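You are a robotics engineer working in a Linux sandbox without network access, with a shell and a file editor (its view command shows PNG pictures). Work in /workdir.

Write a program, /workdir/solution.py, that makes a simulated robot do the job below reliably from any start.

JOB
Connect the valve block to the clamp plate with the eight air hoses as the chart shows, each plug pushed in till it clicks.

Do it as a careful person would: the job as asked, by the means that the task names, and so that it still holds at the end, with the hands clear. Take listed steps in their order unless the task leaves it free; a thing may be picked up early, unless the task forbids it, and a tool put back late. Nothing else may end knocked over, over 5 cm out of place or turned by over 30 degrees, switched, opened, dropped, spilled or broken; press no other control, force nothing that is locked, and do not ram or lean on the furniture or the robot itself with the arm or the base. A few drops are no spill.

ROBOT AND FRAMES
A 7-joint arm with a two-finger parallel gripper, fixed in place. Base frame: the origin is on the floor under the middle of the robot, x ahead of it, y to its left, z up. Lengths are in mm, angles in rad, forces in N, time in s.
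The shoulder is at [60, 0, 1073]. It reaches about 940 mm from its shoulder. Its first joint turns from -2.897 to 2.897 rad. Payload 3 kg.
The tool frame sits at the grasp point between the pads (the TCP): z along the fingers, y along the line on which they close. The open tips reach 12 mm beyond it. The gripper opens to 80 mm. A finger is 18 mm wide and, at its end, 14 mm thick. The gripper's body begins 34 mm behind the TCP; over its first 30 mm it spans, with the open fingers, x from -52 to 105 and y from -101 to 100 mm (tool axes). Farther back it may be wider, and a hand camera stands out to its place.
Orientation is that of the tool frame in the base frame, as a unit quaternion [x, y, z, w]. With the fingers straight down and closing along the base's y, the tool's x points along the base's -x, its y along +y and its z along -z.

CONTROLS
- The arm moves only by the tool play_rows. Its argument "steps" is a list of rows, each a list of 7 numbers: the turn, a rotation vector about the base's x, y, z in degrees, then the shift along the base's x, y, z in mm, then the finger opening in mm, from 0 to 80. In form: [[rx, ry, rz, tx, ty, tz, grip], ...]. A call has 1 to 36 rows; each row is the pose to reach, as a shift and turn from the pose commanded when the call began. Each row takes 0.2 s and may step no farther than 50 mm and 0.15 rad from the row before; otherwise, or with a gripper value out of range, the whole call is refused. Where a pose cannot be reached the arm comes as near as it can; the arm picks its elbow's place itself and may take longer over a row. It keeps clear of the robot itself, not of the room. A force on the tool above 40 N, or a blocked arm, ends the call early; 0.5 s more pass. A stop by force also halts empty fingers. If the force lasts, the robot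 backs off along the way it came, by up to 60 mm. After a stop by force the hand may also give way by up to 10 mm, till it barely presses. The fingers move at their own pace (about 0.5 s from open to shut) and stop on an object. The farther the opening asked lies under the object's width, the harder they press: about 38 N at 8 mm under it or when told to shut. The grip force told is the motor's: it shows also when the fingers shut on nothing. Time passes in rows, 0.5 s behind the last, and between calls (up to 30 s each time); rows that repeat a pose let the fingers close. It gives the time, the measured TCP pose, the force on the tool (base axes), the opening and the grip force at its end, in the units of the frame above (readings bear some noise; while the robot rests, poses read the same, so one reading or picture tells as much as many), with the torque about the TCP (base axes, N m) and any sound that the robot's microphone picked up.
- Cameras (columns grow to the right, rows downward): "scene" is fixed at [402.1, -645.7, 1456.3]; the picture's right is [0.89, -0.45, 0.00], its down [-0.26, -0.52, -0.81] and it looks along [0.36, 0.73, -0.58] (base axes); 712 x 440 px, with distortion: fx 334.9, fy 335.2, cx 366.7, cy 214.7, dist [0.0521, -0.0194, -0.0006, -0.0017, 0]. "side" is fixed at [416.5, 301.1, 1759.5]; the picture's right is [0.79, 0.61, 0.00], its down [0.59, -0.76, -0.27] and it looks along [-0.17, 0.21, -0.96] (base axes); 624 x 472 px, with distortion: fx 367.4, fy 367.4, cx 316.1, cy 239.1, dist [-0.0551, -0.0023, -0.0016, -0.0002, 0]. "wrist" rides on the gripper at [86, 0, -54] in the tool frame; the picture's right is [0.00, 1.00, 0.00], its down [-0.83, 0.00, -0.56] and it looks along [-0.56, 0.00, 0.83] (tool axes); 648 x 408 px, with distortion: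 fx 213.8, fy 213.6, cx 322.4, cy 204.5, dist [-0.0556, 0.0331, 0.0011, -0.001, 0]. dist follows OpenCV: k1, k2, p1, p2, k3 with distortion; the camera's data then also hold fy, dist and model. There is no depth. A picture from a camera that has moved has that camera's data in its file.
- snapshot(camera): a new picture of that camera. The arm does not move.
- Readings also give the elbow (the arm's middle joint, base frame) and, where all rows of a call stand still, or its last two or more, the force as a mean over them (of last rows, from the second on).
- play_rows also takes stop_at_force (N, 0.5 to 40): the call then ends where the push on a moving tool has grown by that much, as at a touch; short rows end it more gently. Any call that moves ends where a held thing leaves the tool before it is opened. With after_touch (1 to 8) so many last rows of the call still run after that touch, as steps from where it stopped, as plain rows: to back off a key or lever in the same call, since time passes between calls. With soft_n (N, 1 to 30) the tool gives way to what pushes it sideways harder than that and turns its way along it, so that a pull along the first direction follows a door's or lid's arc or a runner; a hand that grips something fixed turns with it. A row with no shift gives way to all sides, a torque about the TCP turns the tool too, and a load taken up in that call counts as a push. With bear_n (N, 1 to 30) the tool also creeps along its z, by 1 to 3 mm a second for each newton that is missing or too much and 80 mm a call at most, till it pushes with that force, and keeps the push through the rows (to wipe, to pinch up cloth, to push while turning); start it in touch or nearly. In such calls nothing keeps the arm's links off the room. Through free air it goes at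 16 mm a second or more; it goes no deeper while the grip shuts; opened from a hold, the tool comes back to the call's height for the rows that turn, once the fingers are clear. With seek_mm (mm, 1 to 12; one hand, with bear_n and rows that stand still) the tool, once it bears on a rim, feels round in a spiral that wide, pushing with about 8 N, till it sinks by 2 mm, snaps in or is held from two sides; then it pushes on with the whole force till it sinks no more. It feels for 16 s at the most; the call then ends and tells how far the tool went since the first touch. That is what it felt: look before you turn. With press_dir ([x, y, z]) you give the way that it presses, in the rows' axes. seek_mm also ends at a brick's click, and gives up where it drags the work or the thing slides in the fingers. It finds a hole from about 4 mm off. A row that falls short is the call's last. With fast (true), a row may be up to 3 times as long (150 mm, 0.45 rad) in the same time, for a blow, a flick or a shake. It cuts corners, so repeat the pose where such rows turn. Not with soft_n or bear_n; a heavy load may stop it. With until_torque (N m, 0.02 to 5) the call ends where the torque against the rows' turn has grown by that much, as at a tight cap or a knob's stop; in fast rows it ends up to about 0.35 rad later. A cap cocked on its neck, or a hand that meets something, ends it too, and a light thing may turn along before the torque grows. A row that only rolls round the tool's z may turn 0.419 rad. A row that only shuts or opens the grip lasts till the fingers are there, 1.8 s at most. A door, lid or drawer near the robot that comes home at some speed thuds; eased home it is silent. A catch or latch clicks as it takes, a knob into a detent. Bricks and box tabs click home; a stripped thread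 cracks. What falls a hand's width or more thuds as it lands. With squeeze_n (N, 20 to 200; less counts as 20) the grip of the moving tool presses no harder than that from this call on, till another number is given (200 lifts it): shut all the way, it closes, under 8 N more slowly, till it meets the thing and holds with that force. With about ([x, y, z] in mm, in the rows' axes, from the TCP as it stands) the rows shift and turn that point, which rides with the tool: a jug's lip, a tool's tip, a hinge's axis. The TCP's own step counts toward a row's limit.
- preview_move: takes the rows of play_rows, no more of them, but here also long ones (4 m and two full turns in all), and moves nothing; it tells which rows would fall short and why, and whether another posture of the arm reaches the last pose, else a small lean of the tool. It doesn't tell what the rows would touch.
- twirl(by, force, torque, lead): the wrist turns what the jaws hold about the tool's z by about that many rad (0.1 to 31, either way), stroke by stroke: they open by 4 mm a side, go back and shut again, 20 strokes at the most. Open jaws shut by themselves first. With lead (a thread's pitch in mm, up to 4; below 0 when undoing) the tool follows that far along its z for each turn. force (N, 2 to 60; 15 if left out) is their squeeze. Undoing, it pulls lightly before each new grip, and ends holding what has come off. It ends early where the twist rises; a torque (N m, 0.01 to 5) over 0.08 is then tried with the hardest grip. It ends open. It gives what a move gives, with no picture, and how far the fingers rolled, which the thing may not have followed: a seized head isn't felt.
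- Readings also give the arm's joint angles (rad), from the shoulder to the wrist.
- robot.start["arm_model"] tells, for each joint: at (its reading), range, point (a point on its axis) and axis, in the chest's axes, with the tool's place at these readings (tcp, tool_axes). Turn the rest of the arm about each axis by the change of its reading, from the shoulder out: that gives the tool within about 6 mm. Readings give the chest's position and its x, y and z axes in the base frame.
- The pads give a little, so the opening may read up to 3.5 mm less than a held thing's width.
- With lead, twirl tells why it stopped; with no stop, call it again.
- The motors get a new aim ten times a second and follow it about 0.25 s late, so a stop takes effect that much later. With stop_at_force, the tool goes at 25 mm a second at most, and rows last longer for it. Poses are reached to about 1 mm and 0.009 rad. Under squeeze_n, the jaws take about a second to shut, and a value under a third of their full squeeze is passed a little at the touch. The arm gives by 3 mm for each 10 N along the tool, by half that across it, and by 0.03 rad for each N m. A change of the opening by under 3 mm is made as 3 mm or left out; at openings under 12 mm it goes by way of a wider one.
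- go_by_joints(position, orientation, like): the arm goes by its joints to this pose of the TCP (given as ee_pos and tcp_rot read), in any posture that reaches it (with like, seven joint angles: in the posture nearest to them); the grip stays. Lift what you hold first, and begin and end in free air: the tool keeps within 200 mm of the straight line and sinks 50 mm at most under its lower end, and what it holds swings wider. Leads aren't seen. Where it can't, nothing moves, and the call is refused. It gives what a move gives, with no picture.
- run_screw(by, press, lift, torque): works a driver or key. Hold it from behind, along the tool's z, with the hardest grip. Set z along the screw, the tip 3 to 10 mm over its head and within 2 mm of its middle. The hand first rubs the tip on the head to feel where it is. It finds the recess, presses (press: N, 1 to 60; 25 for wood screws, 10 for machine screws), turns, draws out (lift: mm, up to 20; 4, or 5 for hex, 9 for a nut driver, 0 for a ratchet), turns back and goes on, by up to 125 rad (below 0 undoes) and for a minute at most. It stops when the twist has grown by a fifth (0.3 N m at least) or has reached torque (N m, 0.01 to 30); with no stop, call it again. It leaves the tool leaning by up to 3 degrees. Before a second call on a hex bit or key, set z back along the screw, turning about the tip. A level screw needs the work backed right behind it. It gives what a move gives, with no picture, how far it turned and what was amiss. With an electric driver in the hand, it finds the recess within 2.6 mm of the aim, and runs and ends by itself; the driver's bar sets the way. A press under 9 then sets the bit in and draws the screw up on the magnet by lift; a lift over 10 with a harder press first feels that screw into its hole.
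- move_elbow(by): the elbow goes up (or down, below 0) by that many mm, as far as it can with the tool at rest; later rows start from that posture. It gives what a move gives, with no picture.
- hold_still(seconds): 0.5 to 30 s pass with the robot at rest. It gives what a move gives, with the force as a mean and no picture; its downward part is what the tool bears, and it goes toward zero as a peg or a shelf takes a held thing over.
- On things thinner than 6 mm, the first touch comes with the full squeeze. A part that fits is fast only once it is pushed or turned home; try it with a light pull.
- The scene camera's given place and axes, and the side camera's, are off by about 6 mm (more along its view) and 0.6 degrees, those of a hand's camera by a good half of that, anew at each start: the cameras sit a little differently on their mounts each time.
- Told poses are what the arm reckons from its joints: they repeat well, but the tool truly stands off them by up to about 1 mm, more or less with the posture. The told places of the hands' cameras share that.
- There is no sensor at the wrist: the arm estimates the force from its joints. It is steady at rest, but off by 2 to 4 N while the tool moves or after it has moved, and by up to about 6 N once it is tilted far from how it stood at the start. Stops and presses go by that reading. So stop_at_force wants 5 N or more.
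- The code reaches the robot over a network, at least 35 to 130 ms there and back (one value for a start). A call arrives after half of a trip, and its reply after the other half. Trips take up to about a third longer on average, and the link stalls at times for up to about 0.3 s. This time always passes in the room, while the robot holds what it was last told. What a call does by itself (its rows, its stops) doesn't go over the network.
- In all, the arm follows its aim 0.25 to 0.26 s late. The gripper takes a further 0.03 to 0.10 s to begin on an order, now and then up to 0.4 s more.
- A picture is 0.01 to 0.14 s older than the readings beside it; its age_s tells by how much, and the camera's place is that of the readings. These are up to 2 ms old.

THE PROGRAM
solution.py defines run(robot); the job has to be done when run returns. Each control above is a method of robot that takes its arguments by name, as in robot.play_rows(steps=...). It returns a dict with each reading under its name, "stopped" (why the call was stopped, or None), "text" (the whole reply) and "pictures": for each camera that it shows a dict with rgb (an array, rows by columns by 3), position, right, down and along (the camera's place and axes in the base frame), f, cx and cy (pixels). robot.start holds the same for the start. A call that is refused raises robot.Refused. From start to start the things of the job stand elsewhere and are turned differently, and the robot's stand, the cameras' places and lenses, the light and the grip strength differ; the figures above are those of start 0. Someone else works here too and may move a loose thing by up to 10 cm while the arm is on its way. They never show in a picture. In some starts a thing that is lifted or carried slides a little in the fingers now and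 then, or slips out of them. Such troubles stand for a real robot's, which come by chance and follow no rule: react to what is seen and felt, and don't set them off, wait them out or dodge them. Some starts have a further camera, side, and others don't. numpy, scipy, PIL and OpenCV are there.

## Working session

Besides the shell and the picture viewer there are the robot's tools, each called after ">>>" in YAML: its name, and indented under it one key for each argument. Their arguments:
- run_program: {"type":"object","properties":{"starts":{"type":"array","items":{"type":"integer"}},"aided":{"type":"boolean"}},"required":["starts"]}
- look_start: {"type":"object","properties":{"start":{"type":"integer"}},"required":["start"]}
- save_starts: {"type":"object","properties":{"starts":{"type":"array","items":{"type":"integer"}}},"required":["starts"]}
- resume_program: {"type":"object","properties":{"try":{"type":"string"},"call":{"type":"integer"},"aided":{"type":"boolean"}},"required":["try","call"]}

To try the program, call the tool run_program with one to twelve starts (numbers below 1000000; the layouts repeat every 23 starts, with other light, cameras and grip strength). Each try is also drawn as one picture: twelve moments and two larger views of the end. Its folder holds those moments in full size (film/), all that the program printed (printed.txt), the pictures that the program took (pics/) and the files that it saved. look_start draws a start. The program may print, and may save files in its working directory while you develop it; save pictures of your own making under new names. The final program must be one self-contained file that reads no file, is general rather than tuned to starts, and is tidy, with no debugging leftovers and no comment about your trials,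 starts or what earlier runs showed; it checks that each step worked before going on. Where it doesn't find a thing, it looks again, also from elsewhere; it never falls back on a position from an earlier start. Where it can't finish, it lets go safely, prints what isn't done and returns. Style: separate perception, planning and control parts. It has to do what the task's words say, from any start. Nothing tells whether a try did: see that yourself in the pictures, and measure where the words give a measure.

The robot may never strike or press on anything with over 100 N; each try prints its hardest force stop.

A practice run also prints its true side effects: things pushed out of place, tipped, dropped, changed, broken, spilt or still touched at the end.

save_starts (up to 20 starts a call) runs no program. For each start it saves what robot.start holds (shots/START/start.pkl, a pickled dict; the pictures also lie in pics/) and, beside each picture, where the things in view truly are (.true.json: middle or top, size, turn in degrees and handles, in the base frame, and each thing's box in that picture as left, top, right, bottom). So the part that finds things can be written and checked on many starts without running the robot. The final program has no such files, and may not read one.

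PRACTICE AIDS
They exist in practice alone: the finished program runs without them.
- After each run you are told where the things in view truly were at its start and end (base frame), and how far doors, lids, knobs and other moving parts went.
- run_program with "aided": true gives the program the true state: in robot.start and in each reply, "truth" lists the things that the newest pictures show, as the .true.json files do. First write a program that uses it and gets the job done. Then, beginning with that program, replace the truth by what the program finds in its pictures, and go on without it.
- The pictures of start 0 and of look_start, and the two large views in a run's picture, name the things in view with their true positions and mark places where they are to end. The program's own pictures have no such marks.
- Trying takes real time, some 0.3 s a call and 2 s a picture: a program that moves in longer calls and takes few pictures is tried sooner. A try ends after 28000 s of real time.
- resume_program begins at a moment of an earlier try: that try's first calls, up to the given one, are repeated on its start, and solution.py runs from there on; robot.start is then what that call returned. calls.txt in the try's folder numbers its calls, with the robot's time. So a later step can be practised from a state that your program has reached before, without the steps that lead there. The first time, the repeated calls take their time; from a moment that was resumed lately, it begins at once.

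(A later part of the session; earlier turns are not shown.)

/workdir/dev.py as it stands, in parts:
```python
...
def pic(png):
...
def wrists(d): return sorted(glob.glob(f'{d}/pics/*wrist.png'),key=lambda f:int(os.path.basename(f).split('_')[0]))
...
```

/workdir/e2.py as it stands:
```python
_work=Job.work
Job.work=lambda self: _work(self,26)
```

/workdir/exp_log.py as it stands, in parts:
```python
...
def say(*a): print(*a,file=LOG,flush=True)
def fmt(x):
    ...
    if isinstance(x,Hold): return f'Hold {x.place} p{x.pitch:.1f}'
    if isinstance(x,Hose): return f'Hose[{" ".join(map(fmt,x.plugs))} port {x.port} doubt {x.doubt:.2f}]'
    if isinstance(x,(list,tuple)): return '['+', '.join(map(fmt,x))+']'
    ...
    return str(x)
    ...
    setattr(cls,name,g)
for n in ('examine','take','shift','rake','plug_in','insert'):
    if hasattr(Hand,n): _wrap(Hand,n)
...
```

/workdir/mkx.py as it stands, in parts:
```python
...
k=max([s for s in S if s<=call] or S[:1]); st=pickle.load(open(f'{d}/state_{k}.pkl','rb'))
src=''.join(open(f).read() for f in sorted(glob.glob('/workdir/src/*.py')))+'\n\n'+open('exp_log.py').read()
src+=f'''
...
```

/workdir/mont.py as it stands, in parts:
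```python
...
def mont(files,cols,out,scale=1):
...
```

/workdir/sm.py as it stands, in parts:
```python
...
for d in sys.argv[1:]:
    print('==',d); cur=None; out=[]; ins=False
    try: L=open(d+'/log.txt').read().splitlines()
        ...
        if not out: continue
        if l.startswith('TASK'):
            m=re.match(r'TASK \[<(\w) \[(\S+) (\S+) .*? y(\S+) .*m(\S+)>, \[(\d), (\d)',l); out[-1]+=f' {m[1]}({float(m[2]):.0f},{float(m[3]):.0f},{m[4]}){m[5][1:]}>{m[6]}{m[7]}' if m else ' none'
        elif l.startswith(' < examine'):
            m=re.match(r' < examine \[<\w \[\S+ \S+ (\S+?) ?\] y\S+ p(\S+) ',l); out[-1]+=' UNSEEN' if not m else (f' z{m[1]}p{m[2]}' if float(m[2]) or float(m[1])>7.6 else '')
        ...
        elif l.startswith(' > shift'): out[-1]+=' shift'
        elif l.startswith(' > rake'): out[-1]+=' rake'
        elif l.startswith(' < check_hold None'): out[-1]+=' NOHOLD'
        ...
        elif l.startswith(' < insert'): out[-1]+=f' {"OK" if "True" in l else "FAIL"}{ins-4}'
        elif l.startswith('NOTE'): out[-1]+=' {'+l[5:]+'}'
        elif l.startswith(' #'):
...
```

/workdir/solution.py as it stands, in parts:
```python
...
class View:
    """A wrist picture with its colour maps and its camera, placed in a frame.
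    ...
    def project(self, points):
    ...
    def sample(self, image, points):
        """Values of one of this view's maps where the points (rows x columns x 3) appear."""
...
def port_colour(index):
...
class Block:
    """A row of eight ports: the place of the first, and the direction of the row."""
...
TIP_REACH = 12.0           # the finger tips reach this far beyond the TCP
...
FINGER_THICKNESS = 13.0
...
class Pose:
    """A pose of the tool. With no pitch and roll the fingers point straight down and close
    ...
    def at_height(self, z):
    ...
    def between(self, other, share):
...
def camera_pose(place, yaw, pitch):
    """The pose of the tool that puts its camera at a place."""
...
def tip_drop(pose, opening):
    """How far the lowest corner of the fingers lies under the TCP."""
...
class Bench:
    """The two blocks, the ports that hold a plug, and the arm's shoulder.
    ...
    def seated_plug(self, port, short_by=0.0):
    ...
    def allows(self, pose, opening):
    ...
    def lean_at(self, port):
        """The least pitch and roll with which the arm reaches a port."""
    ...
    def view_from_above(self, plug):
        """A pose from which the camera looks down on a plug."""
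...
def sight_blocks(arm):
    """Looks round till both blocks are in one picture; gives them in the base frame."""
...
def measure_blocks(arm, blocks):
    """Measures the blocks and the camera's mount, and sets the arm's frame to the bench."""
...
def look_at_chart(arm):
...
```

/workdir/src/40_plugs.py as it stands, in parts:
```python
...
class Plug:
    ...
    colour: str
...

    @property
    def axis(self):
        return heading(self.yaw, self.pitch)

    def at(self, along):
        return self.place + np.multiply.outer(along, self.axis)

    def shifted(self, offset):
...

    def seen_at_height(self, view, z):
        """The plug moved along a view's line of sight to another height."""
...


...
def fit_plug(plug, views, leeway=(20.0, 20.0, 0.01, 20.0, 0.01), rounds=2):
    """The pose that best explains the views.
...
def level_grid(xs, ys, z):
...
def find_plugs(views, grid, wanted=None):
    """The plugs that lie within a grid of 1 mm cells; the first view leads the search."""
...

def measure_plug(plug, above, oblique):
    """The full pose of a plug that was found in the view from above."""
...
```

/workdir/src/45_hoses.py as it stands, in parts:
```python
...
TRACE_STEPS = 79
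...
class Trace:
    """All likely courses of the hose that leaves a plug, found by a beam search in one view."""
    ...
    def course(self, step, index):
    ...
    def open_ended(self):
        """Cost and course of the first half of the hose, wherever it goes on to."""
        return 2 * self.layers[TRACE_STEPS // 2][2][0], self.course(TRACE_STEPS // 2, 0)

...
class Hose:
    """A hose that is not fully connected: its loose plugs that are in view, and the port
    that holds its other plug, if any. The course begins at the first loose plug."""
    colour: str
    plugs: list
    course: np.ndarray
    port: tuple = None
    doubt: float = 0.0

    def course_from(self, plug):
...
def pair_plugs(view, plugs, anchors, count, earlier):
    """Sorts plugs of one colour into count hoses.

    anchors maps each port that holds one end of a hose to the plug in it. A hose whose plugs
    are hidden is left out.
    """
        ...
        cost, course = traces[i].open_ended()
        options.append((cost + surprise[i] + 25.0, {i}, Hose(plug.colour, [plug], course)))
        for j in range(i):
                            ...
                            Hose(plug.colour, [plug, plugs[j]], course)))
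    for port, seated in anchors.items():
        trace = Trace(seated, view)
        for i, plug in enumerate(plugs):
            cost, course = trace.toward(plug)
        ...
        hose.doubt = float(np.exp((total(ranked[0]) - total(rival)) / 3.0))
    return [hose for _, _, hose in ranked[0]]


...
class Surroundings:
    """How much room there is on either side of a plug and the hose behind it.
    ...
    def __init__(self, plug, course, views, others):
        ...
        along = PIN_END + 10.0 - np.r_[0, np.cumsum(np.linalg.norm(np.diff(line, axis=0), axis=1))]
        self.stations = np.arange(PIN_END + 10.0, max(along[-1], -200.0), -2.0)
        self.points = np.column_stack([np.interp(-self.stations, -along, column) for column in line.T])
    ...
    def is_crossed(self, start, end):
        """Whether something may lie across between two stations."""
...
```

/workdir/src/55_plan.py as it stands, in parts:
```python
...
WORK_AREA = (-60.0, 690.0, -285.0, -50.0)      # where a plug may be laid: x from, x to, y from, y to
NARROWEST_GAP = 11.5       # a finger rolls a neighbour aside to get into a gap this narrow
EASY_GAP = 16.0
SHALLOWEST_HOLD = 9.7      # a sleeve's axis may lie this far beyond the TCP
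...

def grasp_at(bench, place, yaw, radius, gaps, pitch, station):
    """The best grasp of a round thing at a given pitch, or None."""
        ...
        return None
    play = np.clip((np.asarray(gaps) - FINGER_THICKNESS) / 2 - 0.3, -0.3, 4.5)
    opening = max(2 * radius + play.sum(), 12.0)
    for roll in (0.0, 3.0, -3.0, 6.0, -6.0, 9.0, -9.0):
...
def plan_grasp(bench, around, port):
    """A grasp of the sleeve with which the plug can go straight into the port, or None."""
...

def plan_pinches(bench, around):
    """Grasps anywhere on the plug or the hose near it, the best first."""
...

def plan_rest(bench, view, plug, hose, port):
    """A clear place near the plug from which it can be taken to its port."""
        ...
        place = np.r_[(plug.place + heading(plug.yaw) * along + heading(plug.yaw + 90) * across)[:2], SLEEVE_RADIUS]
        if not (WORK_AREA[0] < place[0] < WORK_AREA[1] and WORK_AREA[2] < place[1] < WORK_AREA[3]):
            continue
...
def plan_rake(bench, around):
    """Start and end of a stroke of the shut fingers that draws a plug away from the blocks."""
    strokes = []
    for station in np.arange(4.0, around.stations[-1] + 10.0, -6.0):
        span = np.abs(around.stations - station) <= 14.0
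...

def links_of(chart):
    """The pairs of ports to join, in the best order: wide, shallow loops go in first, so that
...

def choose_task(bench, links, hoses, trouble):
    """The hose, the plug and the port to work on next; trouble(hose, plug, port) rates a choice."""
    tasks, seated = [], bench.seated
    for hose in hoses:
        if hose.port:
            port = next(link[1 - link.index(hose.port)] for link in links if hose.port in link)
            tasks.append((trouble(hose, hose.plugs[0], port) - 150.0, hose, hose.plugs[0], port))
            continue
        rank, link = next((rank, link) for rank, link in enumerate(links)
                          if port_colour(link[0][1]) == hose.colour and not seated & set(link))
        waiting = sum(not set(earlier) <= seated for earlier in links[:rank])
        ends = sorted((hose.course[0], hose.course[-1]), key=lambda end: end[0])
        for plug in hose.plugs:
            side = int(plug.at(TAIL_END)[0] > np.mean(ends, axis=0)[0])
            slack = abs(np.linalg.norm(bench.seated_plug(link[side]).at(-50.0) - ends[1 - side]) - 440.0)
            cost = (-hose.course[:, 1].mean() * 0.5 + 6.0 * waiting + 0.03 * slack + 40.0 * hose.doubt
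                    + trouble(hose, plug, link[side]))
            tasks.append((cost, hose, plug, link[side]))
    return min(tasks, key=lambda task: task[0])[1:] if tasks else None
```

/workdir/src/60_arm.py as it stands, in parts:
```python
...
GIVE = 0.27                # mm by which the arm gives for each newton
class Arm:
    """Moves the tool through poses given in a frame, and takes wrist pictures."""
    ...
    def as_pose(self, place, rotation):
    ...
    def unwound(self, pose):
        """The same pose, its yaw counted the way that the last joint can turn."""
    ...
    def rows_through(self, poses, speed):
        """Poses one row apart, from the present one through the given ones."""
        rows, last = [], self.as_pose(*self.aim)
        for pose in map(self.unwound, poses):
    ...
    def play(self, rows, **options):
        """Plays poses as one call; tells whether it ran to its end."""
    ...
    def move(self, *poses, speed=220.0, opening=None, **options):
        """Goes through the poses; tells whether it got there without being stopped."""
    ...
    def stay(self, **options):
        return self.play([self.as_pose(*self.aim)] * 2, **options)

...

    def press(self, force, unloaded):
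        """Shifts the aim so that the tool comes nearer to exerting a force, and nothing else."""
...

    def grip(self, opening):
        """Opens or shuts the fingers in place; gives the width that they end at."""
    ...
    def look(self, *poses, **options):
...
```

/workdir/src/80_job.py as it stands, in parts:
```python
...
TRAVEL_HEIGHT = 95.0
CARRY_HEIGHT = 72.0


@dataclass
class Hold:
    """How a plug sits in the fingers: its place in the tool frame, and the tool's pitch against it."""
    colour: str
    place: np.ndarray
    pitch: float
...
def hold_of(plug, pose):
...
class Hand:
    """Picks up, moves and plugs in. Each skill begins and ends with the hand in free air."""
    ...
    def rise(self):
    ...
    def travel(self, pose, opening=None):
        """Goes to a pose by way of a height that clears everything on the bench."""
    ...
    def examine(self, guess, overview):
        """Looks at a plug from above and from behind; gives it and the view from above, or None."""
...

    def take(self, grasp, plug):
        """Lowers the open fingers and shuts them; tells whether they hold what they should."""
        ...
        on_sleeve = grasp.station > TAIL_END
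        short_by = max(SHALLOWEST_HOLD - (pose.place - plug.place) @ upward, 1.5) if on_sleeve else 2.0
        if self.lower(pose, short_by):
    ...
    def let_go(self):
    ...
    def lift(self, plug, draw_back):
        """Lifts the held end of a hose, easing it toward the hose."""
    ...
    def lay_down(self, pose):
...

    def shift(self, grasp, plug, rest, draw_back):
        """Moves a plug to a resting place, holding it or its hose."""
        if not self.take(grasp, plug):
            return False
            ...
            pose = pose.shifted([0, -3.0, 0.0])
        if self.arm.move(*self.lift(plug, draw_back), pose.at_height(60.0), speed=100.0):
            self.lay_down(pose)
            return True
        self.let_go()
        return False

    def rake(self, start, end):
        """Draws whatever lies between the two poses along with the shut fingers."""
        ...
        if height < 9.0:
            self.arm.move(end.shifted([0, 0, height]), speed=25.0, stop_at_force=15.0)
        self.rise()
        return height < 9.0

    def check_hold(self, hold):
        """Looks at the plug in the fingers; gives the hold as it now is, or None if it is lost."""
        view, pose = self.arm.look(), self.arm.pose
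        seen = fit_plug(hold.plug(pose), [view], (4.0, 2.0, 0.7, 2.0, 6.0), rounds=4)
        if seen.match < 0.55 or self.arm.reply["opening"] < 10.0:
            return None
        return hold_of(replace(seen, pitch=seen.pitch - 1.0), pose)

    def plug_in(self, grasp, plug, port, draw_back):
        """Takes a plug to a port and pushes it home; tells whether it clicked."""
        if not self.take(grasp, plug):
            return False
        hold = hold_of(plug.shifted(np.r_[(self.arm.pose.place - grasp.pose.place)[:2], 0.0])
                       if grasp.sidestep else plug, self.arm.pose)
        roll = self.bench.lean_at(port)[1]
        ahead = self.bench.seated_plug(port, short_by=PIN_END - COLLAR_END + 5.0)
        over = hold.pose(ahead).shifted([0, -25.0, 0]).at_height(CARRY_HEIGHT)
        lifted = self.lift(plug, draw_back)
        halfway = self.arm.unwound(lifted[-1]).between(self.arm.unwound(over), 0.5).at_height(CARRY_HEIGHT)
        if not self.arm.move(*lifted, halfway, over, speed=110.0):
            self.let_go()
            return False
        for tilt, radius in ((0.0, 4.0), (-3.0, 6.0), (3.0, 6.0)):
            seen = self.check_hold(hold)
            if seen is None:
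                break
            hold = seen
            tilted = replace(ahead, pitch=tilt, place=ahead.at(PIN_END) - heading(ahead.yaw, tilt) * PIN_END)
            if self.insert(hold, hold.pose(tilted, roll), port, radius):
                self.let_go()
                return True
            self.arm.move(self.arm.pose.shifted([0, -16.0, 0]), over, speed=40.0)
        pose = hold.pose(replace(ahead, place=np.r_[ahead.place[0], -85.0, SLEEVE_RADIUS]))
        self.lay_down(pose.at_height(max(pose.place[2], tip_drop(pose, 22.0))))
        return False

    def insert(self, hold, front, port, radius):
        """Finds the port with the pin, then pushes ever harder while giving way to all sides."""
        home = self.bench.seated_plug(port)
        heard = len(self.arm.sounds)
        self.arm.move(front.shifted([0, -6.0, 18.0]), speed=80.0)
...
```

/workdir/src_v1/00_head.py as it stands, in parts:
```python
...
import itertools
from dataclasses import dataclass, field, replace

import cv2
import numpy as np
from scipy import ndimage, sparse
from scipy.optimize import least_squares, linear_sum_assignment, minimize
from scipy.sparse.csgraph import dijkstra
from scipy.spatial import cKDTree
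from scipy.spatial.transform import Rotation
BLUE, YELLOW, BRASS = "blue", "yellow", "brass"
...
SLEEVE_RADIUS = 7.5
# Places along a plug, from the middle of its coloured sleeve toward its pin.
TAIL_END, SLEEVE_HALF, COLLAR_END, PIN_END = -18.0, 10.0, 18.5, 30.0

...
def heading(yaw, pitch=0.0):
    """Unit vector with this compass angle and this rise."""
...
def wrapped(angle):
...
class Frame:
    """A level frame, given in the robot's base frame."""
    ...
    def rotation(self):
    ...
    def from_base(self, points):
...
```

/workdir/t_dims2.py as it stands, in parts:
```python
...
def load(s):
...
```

View /workdir/v/m.png

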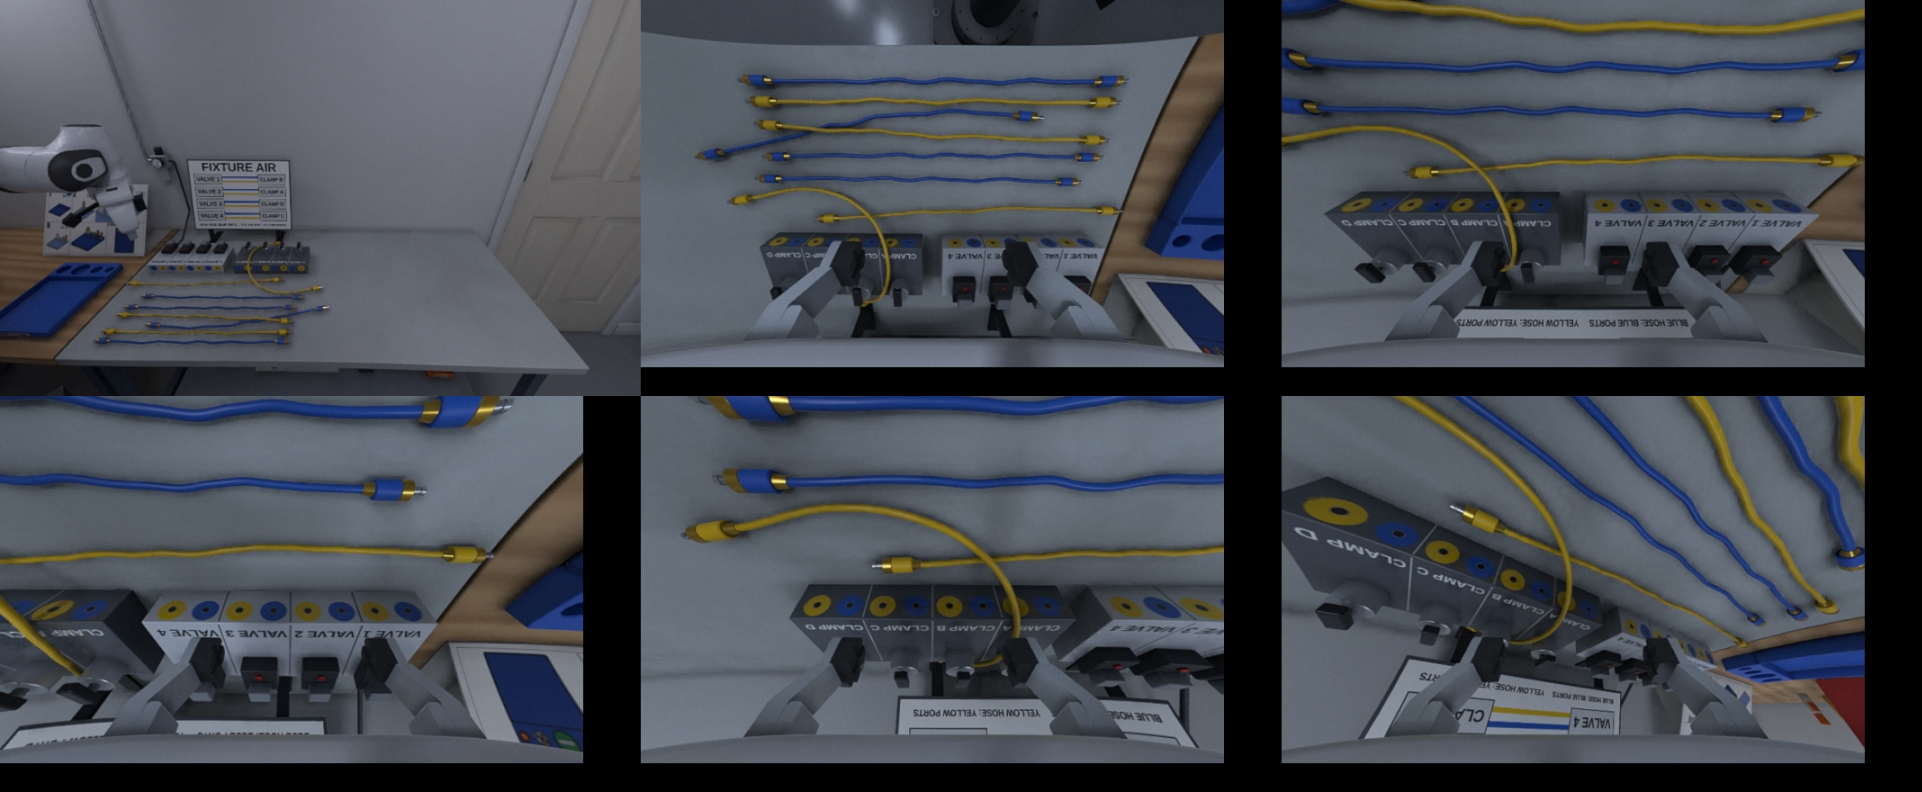

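```bash
cd /workdir && cp -r src src_v2 && python3 - <<'E'
import re
def sub(f,a,b,n=1):
    s=open(f).read(); assert s.count(a)>=1,(f,a); open(f,'w').write(s.replace(a,b) if n==0 else s.replace(a,b,n))
f='src/00_head.py'
sub(f,'''from scipy import ndimage, sparse
from scipy.optimize import least_squares, linear_sum_assignment, minimize
from scipy.sparse.csgraph import dijkstra
''','''from scipy import ndimage
from scipy.optimize import least_squares, linear_sum_assignment
''')
sub(f,"TAIL_END, SLEEVE_HALF, COLLAR_END, PIN_END = -18.0, 10.0, 18.5, 30.0","TAIL_END, SLEEVE_HALF, COLLAR_END, PIN_MIDDLE, PIN_END = -18.0, 10.0, 18.5, 26.0, 30.0")
f='src/40_plugs.py'
sub(f,'''    def seen_at_height(self''','''    def swivelled(self, yaw, pitch):
        """The plug turned about its pin to point another way."""
        return replace(self, place=self.at(PIN_MIDDLE) - heading(yaw, pitch) * PIN_MIDDLE, yaw=yaw, pitch=pitch)

    def seen_at_height(self''')
sub(f,'''def measure_plug(''','''def looks_seated(seated, view):
    """Whether a view shows a plug as deep in its port as the given one."""
    seen = fit_plug(seated, [view], (8.0, 1.5, 0.01, 3.0, 0.01))
    return seen.match > 0.5 and (seated.place - seen.place) @ seated.axis < 2.3


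def measure_plug(''')
f='src/45_hoses.py'
sub(f,'''        """Cost and course of the first half of the hose, wherever it goes on to."""
        return 2 * self.layers[TRACE_STEPS // 2][2][0], self.course(TRACE_STEPS // 2, 0)''',
'''        """Cost and course of the greater part of the hose, wherever it goes on to."""
        return 2 * self.layers[TRACE_STEPS // 2][2][0], self.course(3 * TRACE_STEPS // 4, 0)''')
sub(f,'''    """A hose that is not fully connected: its loose plugs that are in view, and the port
    that holds its other plug, if any. The course begins at the first loose plug."""
    colour: str
    plugs: list
    course: np.ndarray
    port: tuple = None
    doubt: float = 0.0
''','''    """A hose that is not fully connected: its loose plugs, and the port that holds its other
    plug, if any. Of a stray hose only one plug is in view, be it loose or in the port.
    The course begins at the first plug."""
    colour: str
    plugs: list
    course: np.ndarray
    port: tuple = None
    stray: bool = False
    doubt: float = 0.0
''')
sub(f,'''    anchors maps each port that holds one end of a hose to the plug in it. A hose whose plugs
    are hidden is left out.''','''    anchors maps each port that holds one end of a hose to the plug in it. A hose with both
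    plugs hidden is left out.''')
sub(f,"Hose(plug.colour, [plug], course)))","Hose(plug.colour, [plug], course, stray=True)))")
sub(f,'''    for port, seated in anchors.items():
        trace = Trace(seated, view)
''','''    strays = []
    for port, seated in anchors.items():
        trace = Trace(seated, view)
        strays.append(Hose(seated.colour, [seated], trace.open_ended()[1], port, stray=True))
''')
sub(f,'''    return [hose for _, _, hose in ranked[0]]
''','''    hoses = [hose for _, _, hose in ranked[0]]
    return hoses + [stray for stray in strays if all(stray.port != hose.port for hose in hoses)]
''')
sub(f,"max(along[-1], -200.0), -2.0)","max(along[-1], -370.0), -2.0)")

f='src/55_plan.py'
sub(f,'''def grasp_at(bench''','''def in_work_area(points, margin=0.0):
    x, y = np.moveaxis(np.asarray(points)[..., :2], -1, 0)
    return ((x > WORK_AREA[0] - margin) & (x < WORK_AREA[1] + margin)
            & (y > WORK_AREA[2] - margin) & (y < WORK_AREA[3] + margin))


def grasp_at(bench''')
sub(f,"-0.3, 4.5)\n","-0.3, 12.0 - radius)\n")
s=open(f).read()
a=s.index('def plan_pinches'); b=s.index('def plan_rest')
s=s[:a]+'''def pinch_at(bench, around, station, over_hoses=False):
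    """A grasp of the plug or its hose, good enough to move it, or None."""
    (place, yaw, radius), gaps = around.at(station), around.gaps(station, over_hoses)
    if over_hoses:
        gaps = np.minimum(gaps, EASY_GAP)
    for flip, pitch in ((0, 0.0), (0, 8.0), (180, 0.0), (180, -8.0)):
        grasp = grasp_at(bench, place, yaw + flip, radius, gaps[::-1] if flip else gaps, pitch, station)
        if grasp:
            return replace(grasp, cost=grasp.cost + 0.02 * flip + 10.0 * over_hoses)
    return None


def plan_pinches(bench, around):
    """Up to three different grasps on the plug or the hose near it, the best first. One may be
    a shallow grasp of the sleeve, with the finger tips resting on the hoses beside it."""
    stretches = [(0.0, 8.0, 16.0, -8.0)] + [start - np.arange(0.0, 36.0, 6.0) for start in (-26.0, -62.0, -98.0, -134.0)]
    groups = [[pinch_at(bench, around, station) for station in stations] for stations in stretches]
    if not any(groups[0]):
        groups[0] = [pinch_at(bench, around, station, over_hoses=True) for station in stretches[0]
                     if not around.is_crossed(station - 10.0, station + 10.0)]

    def cost(grasp):
        return grasp.cost + 0.1 * abs(grasp.station)

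    return sorted((min(filter(None, group), key=cost) for group in groups if any(group)), key=cost)[:3]


def plan_haul(bench, around, swing):
    """A pinch of a hose whose far end is out of sight, and the pull that draws that end in, or None."""
    inside = in_work_area(around.points) & (around.stations < -90.0)
    pinches = list(filter(None, (pinch_at(bench, around, station) for station in around.stations[inside][::3])))
    if not pinches:
        return None
    pinch = min(pinches, key=lambda grasp: grasp.cost + 0.05 * grasp.station)
    length = 80.0 if in_work_area(around.points[-1], 30.0) else 240.0
    end = pinch.pose.place + heading(around.yaws[inside][-1] + swing) * length
    return pinch, np.r_[np.clip(end[:2], WORK_AREA[::2], WORK_AREA[1::2]) - pinch.pose.place[:2], 0.0]


'''+s[b:]
s=s.replace("if not (WORK_AREA[0] < place[0] < WORK_AREA[1] and WORK_AREA[2] < place[1] < WORK_AREA[3]):","if not in_work_area(place):")
s=s.replace("for station in np.arange(4.0, around.stations[-1] + 10.0, -6.0):","for station in np.arange(4.0, -190.0, -6.0):")
a=s.index('def links_of')
s=s[:a]+'''def plan_nudge(bench, around):
    """Start and end of a stroke that parts a plug from another one close beside it, or None.

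    The shut fingers lean so that their leading edge dips into the groove between the two.
    """
    plug, gaps = around.plug, around.gaps(0.0, over_hoses=True)
    if min(gaps) >= NARROWEST_GAP:
        return None
    left, side = heading(plug.yaw + 90), 1 if gaps[0] < gaps[1] else -1
    groove = plug.at(2.0) + left * side * (SLEEVE_RADIUS + max(min(gaps), 0.0) / 2) + [0, 0, 2.0]
    for way, lean in itertools.product((-side, side) if max(gaps) > 25.0 else (side, -side), (21.0, 15.0)):
        start = Pose(groove + left * way, plug.yaw, 0.0, -way * lean)
        start = start.shifted(-start.rotation.apply([0, way * FINGER_THICKNESS, TIP_REACH]))
        end = start.shifted(left * way * 22.0)
        if bench.allows(start, 0.0) and bench.allows(end, 0.0) and in_work_area(end.place, 5.0):
            return start, end
    return None


'''+s[a:]
a=s.index('def choose_task')
s=s[:a]+'''def choose_task(bench, links, hoses, trouble):
    """The hose, the plug and the port to work on next; trouble(hose, plug, port) rates a choice.

    A hose that is half connected comes first, then the one that lies nearest to the blocks.
    """
    tasks, seated = [], bench.seated
    nearest = max((hose.course[:, 1].mean() for hose in hoses if not hose.port), default=0.0)
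    for hose in hoses:
        if hose.port:
            port = next(link[1 - link.index(hose.port)] for link in links if hose.port in link)
            tasks.append((trouble(hose, hose.plugs[0], port) - 100.0, hose, hose.plugs[0], port))
            continue
        rank, link = next((rank, link) for rank, link in enumerate(links)
                          if port_colour(link[0][1]) == hose.colour and not seated & set(link))
        waiting = sum(not set(earlier) <= seated for earlier in links[:rank])
        ends = sorted((hose.course[0], hose.course[-1]), key=lambda end: end[0])
        for plug in hose.plugs:
            side = int(plug.at(TAIL_END)[0] > np.mean(ends, axis=0)[0])
            slack = abs(np.linalg.norm(bench.seated_plug(link[side]).at(-50.0) - ends[1 - side]) - 440.0)
            cost = (0.5 * (nearest - hose.course[:, 1].mean()) + 6.0 * waiting + 0.03 * slack + 40.0 * hose.doubt
                    + trouble(hose, plug, link[side]))
            tasks.append((cost, hose, plug, link[side]))
    return min(tasks, key=lambda task: task[0])[1:] if tasks else None
'''
open(f,'w').write(s)

f='src/60_arm.py'
sub(f,'''    @property
    def force(self):''','''    @property
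    def commanded(self):
        return self.as_pose(*self.aim)

    @property
    def force(self):''')
sub(f,"rows, last = [], self.as_pose(*self.aim)","rows, last = [], self.commanded")
sub(f,"return self.play([self.as_pose(*self.aim)] * 2, **options)","return self.play([self.commanded] * 2, **options)")
s=open(f).read()
a=s.index('    def press('); b=s.index('    def grip(')
s=s[:a]+'''    def shift_for(self, force, unloaded):
        """How to shift the aim so that the tool comes nearer to exerting a force, and nothing else."""
        return np.clip((force + self.force - unloaded) * GIVE, -3.0, 3.0)

'''+s[b:]
open(f,'w').write(s)

f='src/80_job.py'
s=open(f).read()
s=s.replace('''CARRY_HEIGHT = 72.0
''','''CARRY_HEIGHT = 72.0
SHALLOWEST_PINCH = 11.8    # like SHALLOWEST_HOLD, for a plug that is only to be moved
RIM_GAP = 10.0             # a plug is this far from home when its pin meets the port's rim
SAG = 0.7                  # the tool tips forward by this angle as it pushes
# The pushes that bring a plug home: force, and the yaw and pitch by which it is swivelled meanwhile.
PUSHES = [(10, 0, 0), (17, 0, 0), (22, 0, 0), (25, 0, 0), (25, 0, 2.8), (25, 0, -2.8), (25, 2.5, 0), (25, -2.5, 0),
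          (27, 0, 5.3), (27, 0, 0), (27, 0, -5.3), (31, 0, 0)]
''')
s=s.replace("def take(self, grasp, plug):","def take(self, grasp, plug, shallowest=SHALLOWEST_HOLD):")
s=s.replace("max(SHALLOWEST_HOLD - (pose.place - plug.place) @ upward, 1.5)","max(shallowest - (pose.place - plug.place) @ upward, 1.5)")
s=s.replace('''        """Moves a plug to a resting place, holding it or its hose."""
        if not self.take(grasp, plug):''','''        """Moves a plug to a resting place, holding it or its hose."""
        if not self.take(grasp, plug, SHALLOWEST_PINCH):''')
s=s.replace('''        if self.arm.move(*self.lift(plug, draw_back), pose.at_height(60.0), speed=100.0):
            self.lay_down(pose)
            return True
        self.let_go()
        return False
''','''        arrived = self.arm.move(*self.lift(plug, draw_back), pose.at_height(60.0), speed=25.0, stop_at_force=15.0)
        if arrived:
            self.lay_down(pose)
        else:
            self.drop_gently()
        return arrived
''')
s=s.replace('''    def shift(self, grasp''','''    def drop_gently(self):
        """Sets down whatever is held near where the hand is."""
        pose = replace(self.arm.pose, roll=0.0)
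        if self.arm.reply["opening"] > 3.0 and self.bench.allows(pose.at_height(22.0), 22.0):
            self.arm.move(pose.at_height(min(pose.place[2], 22.0)), speed=25.0, stop_at_force=6.0)
        self.let_go()

    def shift(self, grasp''')
s=s.replace("def rake(self, start, end):","def stroke(self, start, end):")
s=s.replace('''            self.arm.move(end.shifted([0, 0, height]), speed=25.0, stop_at_force=15.0)
        self.rise()
        return height < 9.0
''','''            self.arm.move(end.shifted([0, 0, height + 0.3]), speed=25.0, stop_at_force=15.0)
        self.rise()
''')
a=s.index('    def check_hold(')
s=s[:a]+'''    def check_hold(self, hold):
        """Looks at the plug in the fingers; gives the hold as it is seen, or None if it is lost."""
        view, pose = self.arm.look(), self.arm.pose
        seen = fit_plug(hold.plug(pose), [view], (4.0, 2.0, 0.7, 2.0, 6.0), rounds=4)
        if seen.match < 0.45 or self.arm.reply["opening"] < 10.0:
            return None
        return hold_of(seen, pose) if hold.pitch < 11.0 else hold      # else it is seen too nearly end-on

    def plug_in(self, grasp, plug, port, draw_back):
        """Takes a plug to a port and pushes it home; tells whether it clicked."""
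        if not self.take(grasp, plug):
            return False
        hold = hold_of(plug.shifted(np.r_[(self.arm.pose.place - grasp.pose.place)[:2], 0.0])
                       if grasp.sidestep else plug, self.arm.pose)
        ahead = self.bench.seated_plug(port, short_by=40.0)
        over = hold.pose(ahead).at_height(CARRY_HEIGHT)
        lifted = self.lift(plug, draw_back)
        halfway = self.arm.unwound(lifted[-1]).between(self.arm.unwound(over), 0.5).at_height(CARRY_HEIGHT)
        if not self.arm.move(*lifted, halfway, over, speed=110.0):
            self.drop_gently()
            return False
        for second_try in (False, True):
            seen = self.check_hold(hold)
            if seen is None:
                break
            if second_try or np.linalg.norm(seen.place - hold.place) > 4.0:
                hold = seen
            if self.insert(hold, port, 7.0 if second_try else 4.0):
                self.let_go()
                return True
            self.arm.move(self.arm.pose.shifted([0, -16.0, 0]), over, speed=40.0)
        pose = hold.pose(replace(ahead, place=np.r_[ahead.place[0], -95.0, SLEEVE_RADIUS]))
        self.lay_down(pose.at_height(max(pose.place[2], tip_drop(pose, 22.0))))
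        return False

    def insert(self, hold, port, radius):
        """Finds the port with the pin, then pushes ever harder while giving way to all sides."""
        arm, home, roll = self.arm, self.bench.seated_plug(port), self.bench.lean_at(port)[1]
        heard = len(arm.sounds)

        def short_of_home(gap, height=0.4):
            return hold.pose(home.shifted(-gap * home.axis + [0, 0, height]), roll)

        def gap():
            return (home.place - hold.plug(arm.pose).place) @ home.axis

        def clicked():
            return any("snap" in sound for sound in arm.sounds[heard:])

        arm.move(short_of_home(22.0, 18.0), speed=80.0)
        if not arm.move(short_of_home(19.0), short_of_home(15.0), speed=25.0, stop_at_force=12.0):
            return False
        unloaded = arm.force
        arm.move(short_of_home(5.0), speed=10.0, stop_at_force=7.0)
        if gap() > RIM_GAP - 3.0:
            arm.move(short_of_home(gap() + 2.0), speed=25.0)
            arm.feel_for_hole(home.axis, radius)
        for force, yaw, pitch in PUSHES:
            if clicked() or not -4.0 < gap() < RIM_GAP - 1.0:
                break
            plug = hold.plug(arm.commanded).shifted(arm.shift_for(home.axis * force, unloaded))
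            if not arm.move(hold.pose(plug.swivelled(home.yaw + yaw, SAG + pitch), roll), speed=8.0):
                break
        arm.move(arm.pose, speed=40.0)
        return clicked()


# ======================================================================================
# The job: hose by hose
# ======================================================================================

OVERVIEW = camera_pose((280.0, -182.0, 320.0), 90.0, -15.0)
CLOSER_VIEWS = [camera_pose((x, -180.0, 260.0), 90.0, -14.0) for x in (70.0, 490.0)]
TABLE_GRID = level_grid(np.arange(-170.0, 760.0), np.arange(-345.0, -2.0), SLEEVE_RADIUS)
MOST_ROUNDS = 110
MOST_ROUNDS_IN_VAIN = 30


class Job:
    """Keeps track of the ports and the hoses, and works till all are connected."""

    def __init__(self, arm, bench, chart):
        self.arm, self.bench, self.hand = arm, bench, Hand(arm, bench)
        self.links = links_of(chart)
        self.seated = bench.seated
        self.hoses = []
        self.setbacks = []         # the places of plugs with which something didn't work
        self.in_vain = []          # port and plug of the hose in each round since the last click

    def open_links(self):
        return [link for link in self.links if not set(link) <= self.seated]

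    def inspect(self, ports):
        """Looks closely at ports, and strikes off those whose plug isn't home any more."""
        for (block, half), group in itertools.groupby(sorted(ports), key=lambda port: (port[0], port[1] // 4)):
            self.hand.travel(self.bench.view_from_above(self.bench.seated_plug((block, 4 * half + 1.5))), opening=80.0)
            view = self.arm.look()
            self.seated -= {port for port in group if not looks_seated(self.bench.seated_plug(port), view)}

    def loose_plugs(self, view):
        seated = [view.project(self.bench.seated_plug(port).place) for port in self.seated]
        return [plug for plug in find_plugs([view], TABLE_GRID)
                if plug.match > 0.5 and all(np.linalg.norm(view.project(plug.place) - pixel) > 9 for pixel in seated)]

    def sort_into_hoses(self, view, plugs):
        hoses = []
        for colour in (BLUE, YELLOW):
            links = [link for link in self.open_links() if port_colour(link[0][1]) == colour]
            anchors = {port: self.bench.seated_plug(port) for link in links for port in link if port in self.seated}
            candidates = sorted((plug for plug in plugs if plug.colour == colour), key=lambda plug: -plug.match)
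            hoses += pair_plugs(view, candidates[:2 * len(links) + 2], anchors, len(links), self.hoses)
        return hoses

    def survey(self):
        """Looks over the table and finds the hoses; where a plug is missing, it looks again from elsewhere."""
        self.hand.travel(OVERVIEW, opening=80.0)
        view = self.arm.look()
        self.inspect([port for port in self.seated if not looks_seated(self.bench.seated_plug(port), view)])
        plugs = self.loose_plugs(view)
        hoses = self.sort_into_hoses(view, plugs)
        if len(hoses) < len(self.open_links()) or any(hose.stray for hose in hoses):
            for pose in CLOSER_VIEWS:
                self.hand.travel(pose)
                for new in self.loose_plugs(self.arm.look()):
                    same = [old for old in plugs if old.colour == new.colour and np.linalg.norm(old.place - new.place) < 14]
                    if all(old.match < min(new.match, 0.7) for old in same):
                        plugs = [old for old in plugs if not any(old is other for other in same)] + [new]
            hoses = self.sort_into_hoses(view, plugs)
        self.hoses = hoses
        return view

    def surroundings(self, plug, guess, course, views):
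        others = [other for hose in self.hoses for other in hose.plugs if other is not guess]
        return Surroundings(plug, course, views, others)

    def rounds_spent(self, hose, plug):
        """How many rounds this end of a hose has taken since the last click."""
        return sum(port == hose.port and (port is not None or np.linalg.norm(place - plug.place) < 15.0)
                   for port, place in self.in_vain)

    def trouble(self, view, hose, plug, port):
        """How much more than a plain pick-up this choice is likely to take."""
        grasp = plan_grasp(self.bench, self.surroundings(plug, plug, hose.course_from(plug), [view]), port)
        return (0.5 * grasp.cost if grasp else 12.0) + 12.0 * self.rounds_spent(hose, plug) ** 2

    def step(self):
        """Does the next thing: plugs in one end of a hose, or lays it where it can be taken."""
        view = self.survey()
        task = choose_task(self.bench, self.links, self.hoses, lambda *choice: self.trouble(view, *choice))
        if task is None:
            self.in_vain += [(None, np.zeros(3))] * 10
            return
        hose, plug, port = task
        ways = self.ways(view, hose, plug, port)
        turn_of = sum(np.linalg.norm((place - plug.place)[:2]) < 15.0 for place in self.setbacks)
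        if not (ways and ways[turn_of % len(ways)]()):
            self.setbacks.append(plug.place)
        if port in self.seated:
            self.in_vain.clear()
        else:
            self.in_vain += [(hose.port, plug.place)] * (1 if ways else 2)

    def hauls(self, view, hose):
        """The ways to draw in the far end of a hose from its port, or else from its first plug."""
        known = self.bench.seated_plug(hose.port) if hose.port else hose.plugs[0]
        around = self.surroundings(known, hose.plugs[0], Trace(known, view).open_ended()[1], [view])
        plans = filter(None, (plan_haul(self.bench, around, swing) for swing in (0.0, 50.0, -50.0)))
        return [partial(self.hand.haul, pinch, known, pull) for pinch, pull in plans]

    def ways(self, view, hose, guess, port):
        """The ways to get on with a plug, in the order in which to try them."""
        if hose.stray and (hose.port or not in_work_area(hose.course[-1], 40.0)):
            hauls = self.hauls(view, hose)
            if hose.port or (hauls and self.rounds_spent(hose, guess) < 3):
                return hauls
        seen = self.hand.examine(guess, view)
        if seen is None:
            return self.hauls(view, hose) if hose.port and self.rounds_spent(hose, guess) > 1 else []
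        plug, above = seen
        near = Trace(plug, above, steps=14).course(14, 0)
        around = self.surroundings(plug, guess, np.vstack([near, hose.course_from(guess)[15:]]), [above, view])
        draw_back = 16.0 if plug.at(PIN_END)[1] > -3.0 else 30.0 * around.is_crossed(-8.0, PIN_END)
        pinches = plan_pinches(self.bench, around)
        rest = plan_rest(self.bench, view, guess, hose, port) if pinches else None
        ways = [partial(self.hand.shift, pinch, plug, rest, draw_back) for pinch in pinches if rest]
        nudge = plan_nudge(self.bench, around)
        if nudge:
            ways.insert(1, partial(self.hand.stroke, *nudge))
        rake = plan_rake(self.bench, around) if plug.place[1] > -60.0 else None
        if rake:
            ways.insert(0, partial(self.hand.stroke, *rake))
        grasp = plan_grasp(self.bench, around, port)
        return [partial(self.connect, grasp, plug, hose, port, draw_back)] * 2 * bool(grasp) + ways

    def connect(self, grasp, plug, hose, port, draw_back):
        if not self.hand.plug_in(grasp, plug, port, draw_back):
            return False
        self.seated.add(port)
        hose.port = hose.port or port
        return True

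    def work(self, rounds=MOST_ROUNDS):
        for _ in range(rounds):
            if not self.open_links():
                self.inspect(self.seated)
            if not self.open_links() or len(self.in_vain) >= MOST_ROUNDS_IN_VAIN:
                return
            try:
                self.step()
            except self.arm.robot.Refused:
                self.in_vain += [(None, np.zeros(3))] * 5
                self.hand.drop_gently()


def port_name(port):
    station = port[1] // 2
    return f"{('valve ' + '1234'[station], 'clamp ' + 'ABCD'[station])[port[0]]} {port_colour(port[1])}"


def run(robot):
    arm = Arm(robot)
    try:
        blocks = measure_blocks(arm, sight_blocks(arm))
        job = Job(arm, Bench(blocks, arm.shoulder), look_at_chart(arm))
    except GiveUp as reason:
        print(f"No hose is connected: {reason}.")
        return
    job.work()
    job.hand.travel(OVERVIEW, opening=80.0)
    for valve, clamp in job.open_links():
        print(f"Not connected: {port_name(valve)} to {port_name(clamp)}.")
    if not job.open_links():
        print("All eight hoses are connected.")
'''
s=s.replace('''    def stroke(self, start, end):''','''    def haul(self, grasp, plug, pull):
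        """Pulls at a hose; whether that has brought its end into view remains to be seen."""
        self.travel(grasp.pose.at_height(TRAVEL_HEIGHT), opening=grasp.opening)
        self.shift(grasp, plug, plug.shifted(pull), 0.0)

    def stroke(self, start, end):''')
open(f,'w').write(s)
sub('src/00_head.py',"from dataclasses import dataclass, field, replace\n","from dataclasses import dataclass, field, replace\nfrom functools import partial\n")

# dev logging
f='exp_log.py'
sub(f,"for n in ('examine','take','shift','rake','plug_in','insert'):","for n in ('examine','take','shift','stroke','haul','plug_in','insert'):")
sub(f,"port {x.port} doubt","port {x.port} {\"stray\"*x.stray} doubt")
open(f,'a').write('''
def looks_seated(seated,view):
    seen=fit_plug(seated,[view],(8.0,1.5,0.01,3.0,0.01)); off=(seated.place-seen.place)@seated.axis
    r=_ls(seated,view); close=view.position[2]<250
    if close or not r: say('NOTE' if not r else 'seat',f'{"close" if close else "far"} x{seated.place[0]:.0f} {off:.1f} m{seen.match:.2f}')
    return r
_fh=Arm.feel_for_hole
def feel_for_hole(self,*a): say('NOTE seek'); return _fh(self,*a)
Arm.feel_for_hole=feel_for_hole
_step=Job.step
def step(self):
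    try: return _step(self)
    except self.arm.robot.Refused as e: say('NOTE refused',str(e)[:100]); raise
Job.step=step
''')
s=open(f).read().replace("def looks_seated(","_ls=looks_seated\ndef looks_seated("); open(f,'w').write(s)
f='sm.py'
sub(f,"l.startswith(' > rake'): out[-1]+=' rake'","l.startswith(' > stroke'): out[-1]+=' rake' if ' r0.0' in l else ' nudge'\n        elif l.startswith(' > haul'): out[-1]+=' haul'\n        elif l.startswith(' Hose[') and ('stray' in l or ('port (' in l and not l.endswith('0.00]'))): pend+=' '+('stray' if 'stray' in l else 'doubt'+l[-5:-1])")
sub(f,"cur=None;","cur=None; pend='';")
sub(f,"        if l.startswith('TASK'):\n","        if l.startswith('TASK'):\n            out[-1]+=pend; pend=''\n")
sub(f,"{ins-4}","{ins-4}")
E
echo "_work=Job.work
Job.work=lambda self: _work(self,34)" > e2.py
python3 mk.py exp_log.py e2.py && python3 -m pyflakes solution.py 2>/dev/null | head; cat > t_stray.py <<'E'
from dev import *
cal=pickle.load(open('cal.pkl','rb'))
ims=[]
for s in (3,1,5):
    b,m=cal[s]; fr=Frame(b[0].first-[0,0,30],b[0].yaw)
    v=View(pic(wrists(f'sv/{s}')[2]),fr,m)
    B=Bench([Block(fr.from_base(k.first),wrapped(k.yaw-fr.yaw)) for k in b],fr.from_base([60,0,1073]))
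    class A: robot=None
    J=Job(A,B,[1,0,3,2]); J.hoses=J.sort_into_hoses(v,J.loose_plugs(v))
    o=np.clip(v.sample(v.rgb,level_grid(np.arange(-160,740,1.),np.arange(60,-360,-1.),4.))*150,0,255).astype(np.uint8)[...,::-1].copy()
    px=lambda p:(int(round(p[0]+160)),int(round(60-p[1])))
    for h in J.hoses:
        if h.stray:
            cv2.polylines(o,[np.array([px(p) for p in h.course])],False,(0,0,255),1,cv2.LINE_AA)
            print(s,h.course[-1],in_work_area(h.course[-1],40))
            for w in J.hauls(v,h):
                g,_,pull=w.args; print(g,pull); cv2.arrowedLine(o,px(g.pose.place),px(g.pose.place+pull),(0,0,0),1)
    t=choose_task(B,J.links,J.hoses,lambda *c:J.trouble(v,*c)); print(t[1:])
    ims.append(o)
mont(ims,2,'v/m.png',0.8)
E
python3 t_stray.py
```

```text
1721 lines
3 [369.13  84.93   3.5 ] False
Grasp(pose=Pose(place=array([419.53, -66.14,  13.99]), yaw=np.float64(-41.2911125836852), pitch=0.0, roll=3.0), opening=np.float64(20.2), station=np.float64(-206.0), width=np.float64(7.0), cost=3.0, sidestep=()) [ 160.65 -178.31    0.  ]
Grasp(pose=Pose(place=array([419.53, -66.14,  13.99]), yaw=np.float64(-41.2911125836852), pitch=0.0, roll=3.0), opening=np.float64(20.2), station=np.float64(-206.0), width=np.float64(7.0), cost=3.0, sidestep=()) [239.85   8.45   0.  ]
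Grasp(pose=Pose(place=array([419.53, -66.14,  13.99]), yaw=np.float64(-41.2911125836852), pitch=0.0, roll=3.0), opening=np.float64(20.2), station=np.float64(-206.0), width=np.float64(7.0), cost=3.0, sidestep=()) [ -33.33 -218.86    0.  ]
(Plug(colour='yellow', place=array([-39.21, -53.47,   7.5 ]), yaw=np.float64(177.99307876166074), pitch=np.float64(0.0), match=0.7830859725798827), (0, 1))
1 [393.74 -96.19   3.5 ] True
Grasp(pose=Pose(place=array([391.31, -99.37,  13.96]), yaw=np.float64(-177.48227041820607), pitch=0.0, roll=-3.0), opening=np.float64(18.95), station=np.float64(-368.0), width=np.float64(7.0), cost=3.0, sidestep=()) [-79.92  -3.51   0.  ]
Grasp(pose=Pose(place=array([391.31, -99.37,  13.96]), yaw=np.float64(-177.48227041820607), pitch=0.0, roll=-3.0), opening=np.float64(18.95), station=np.float64(-368.0), width=np.float64(7.0), cost=3.0, sidestep=()) [-48.68 -63.48   0.  ]
Grasp(pose=Pose(place=array([391.31, -99.37,  13.96]), yaw=np.float64(-177.48227041820607), pitch=0.0, roll=-3.0), opening=np.float64(18.95), station=np.float64(-368.0), width=np.float64(7.0), cost=3.0, sidestep=()) [-54.07  49.37   0.  ]
(Plug(colour='yellow', place=array([-19.79, -62.69,   7.5 ]), yaw=np.float64(176.52697932630127), pitch=np.float64(0.0), match=0.88880080607729), (0, 1))
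5 [ 142.84 -259.28    3.5 ] True
Grasp(pose=Pose(place=array([ 145.37, -258.84,   13.  ]), yaw=np.float64(9.792650859096735), pitch=0.0, roll=0.0), opening=np.float64(24.0), station=np.float64(-368.0), width=np.float64(7.0), cost=0.0, sidestep=()) [78.83 13.61  0.  ]
Grasp(pose=Pose(place=array([ 145.37, -258.84,   13.  ]), yaw=np.float64(9.792650859096735), pitch=0.0, roll=0.0), opening=np.float64(24.0), station=np.float64(-368.0), width=np.float64(7.0), cost=0.0, sidestep=()) [40.25 69.14  0.  ]
Grasp(pose=Pose(place=array([ 145.37, -258.84,   13.  ]), yaw=np.float64(9.792650859096735), pitch=0.0, roll=0.0), opening=np.float64(24.0), station=np.float64(-368.0), width=np.float64(7.0), cost=0.0, sidestep=()) [ 61.1  -26.16   0.  ]
(Plug(colour='yellow', place=array([ -3.43, -91.03,   7.5 ]), yaw=np.float64(179.99577197736537), pitch=np.float64(0.0), match=0.9392139547285889), (0, 1))
```

```bash
cd /workdir && python3 - <<'E'
def sub(f,a,b):
    s=open(f).read(); assert a in s,(f,a); open(f,'w').write(s.replace(a,b,1))
f='src/55_plan.py'
sub(f,'''def grasp_at(bench''','''def runs_off(hose):
    """Whether a hose goes out of sight over a block or the table's edge."""
    return hose.stray and not in_work_area(hose.course[-1], 40.0)


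def grasp_at(bench''')
sub(f,'''                    + trouble(hose, plug, link[side]))''','''                    - 60.0 * runs_off(hose) + trouble(hose, plug, link[side]))''')
sub('src/80_job.py',"if hose.stray and (hose.port or not in_work_area(hose.course[-1], 40.0)):","if hose.stray and hose.port or runs_off(hose):")
open('exp_log.py','a').write('''
JOB=[None]
_ji=Job.__init__
def _init(self,*a): _ji(self,*a); JOB[0]=self
Job.__init__=_init
def truth_check(robot):
    job=JOB[0]; T=robot.snapshot(camera='scene').get('truth')
    if not T or not job: return
    ports=[(b,i) for b in (0,1) for i in range(8)]; out=[]
    for t in T:
        if 'air hose' in t['name']: out.append([])
        elif 'hose plug' in t['name'] and out:
            p=job.arm.frame.from_base(t['centre']); k=min(ports,key=lambda k:np.linalg.norm(job.bench.seated_plug(k).at(6.)-p))
            d=p-job.bench.seated_plug(k).at(6.); out[-1].append(k if np.linalg.norm(d)<3 else tuple(p.round().astype(int).tolist()))
    good=sum(tuple(sorted(h)) in job.links for h in out)
    say(f'TRUTH {good}/8',[h for h in out if tuple(sorted(h)) not in job.links])
_run=run
def run(robot):
    _run(robot); truth_check(robot)
''')
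sub('sm.py',"        elif l.startswith('NOTE')","        elif l.startswith('TRUTH'): out.append(l)\n        elif l.startswith('NOTE')")
E
python3 mk.py exp_log.py e2.py
```

```text
1745 lines
```

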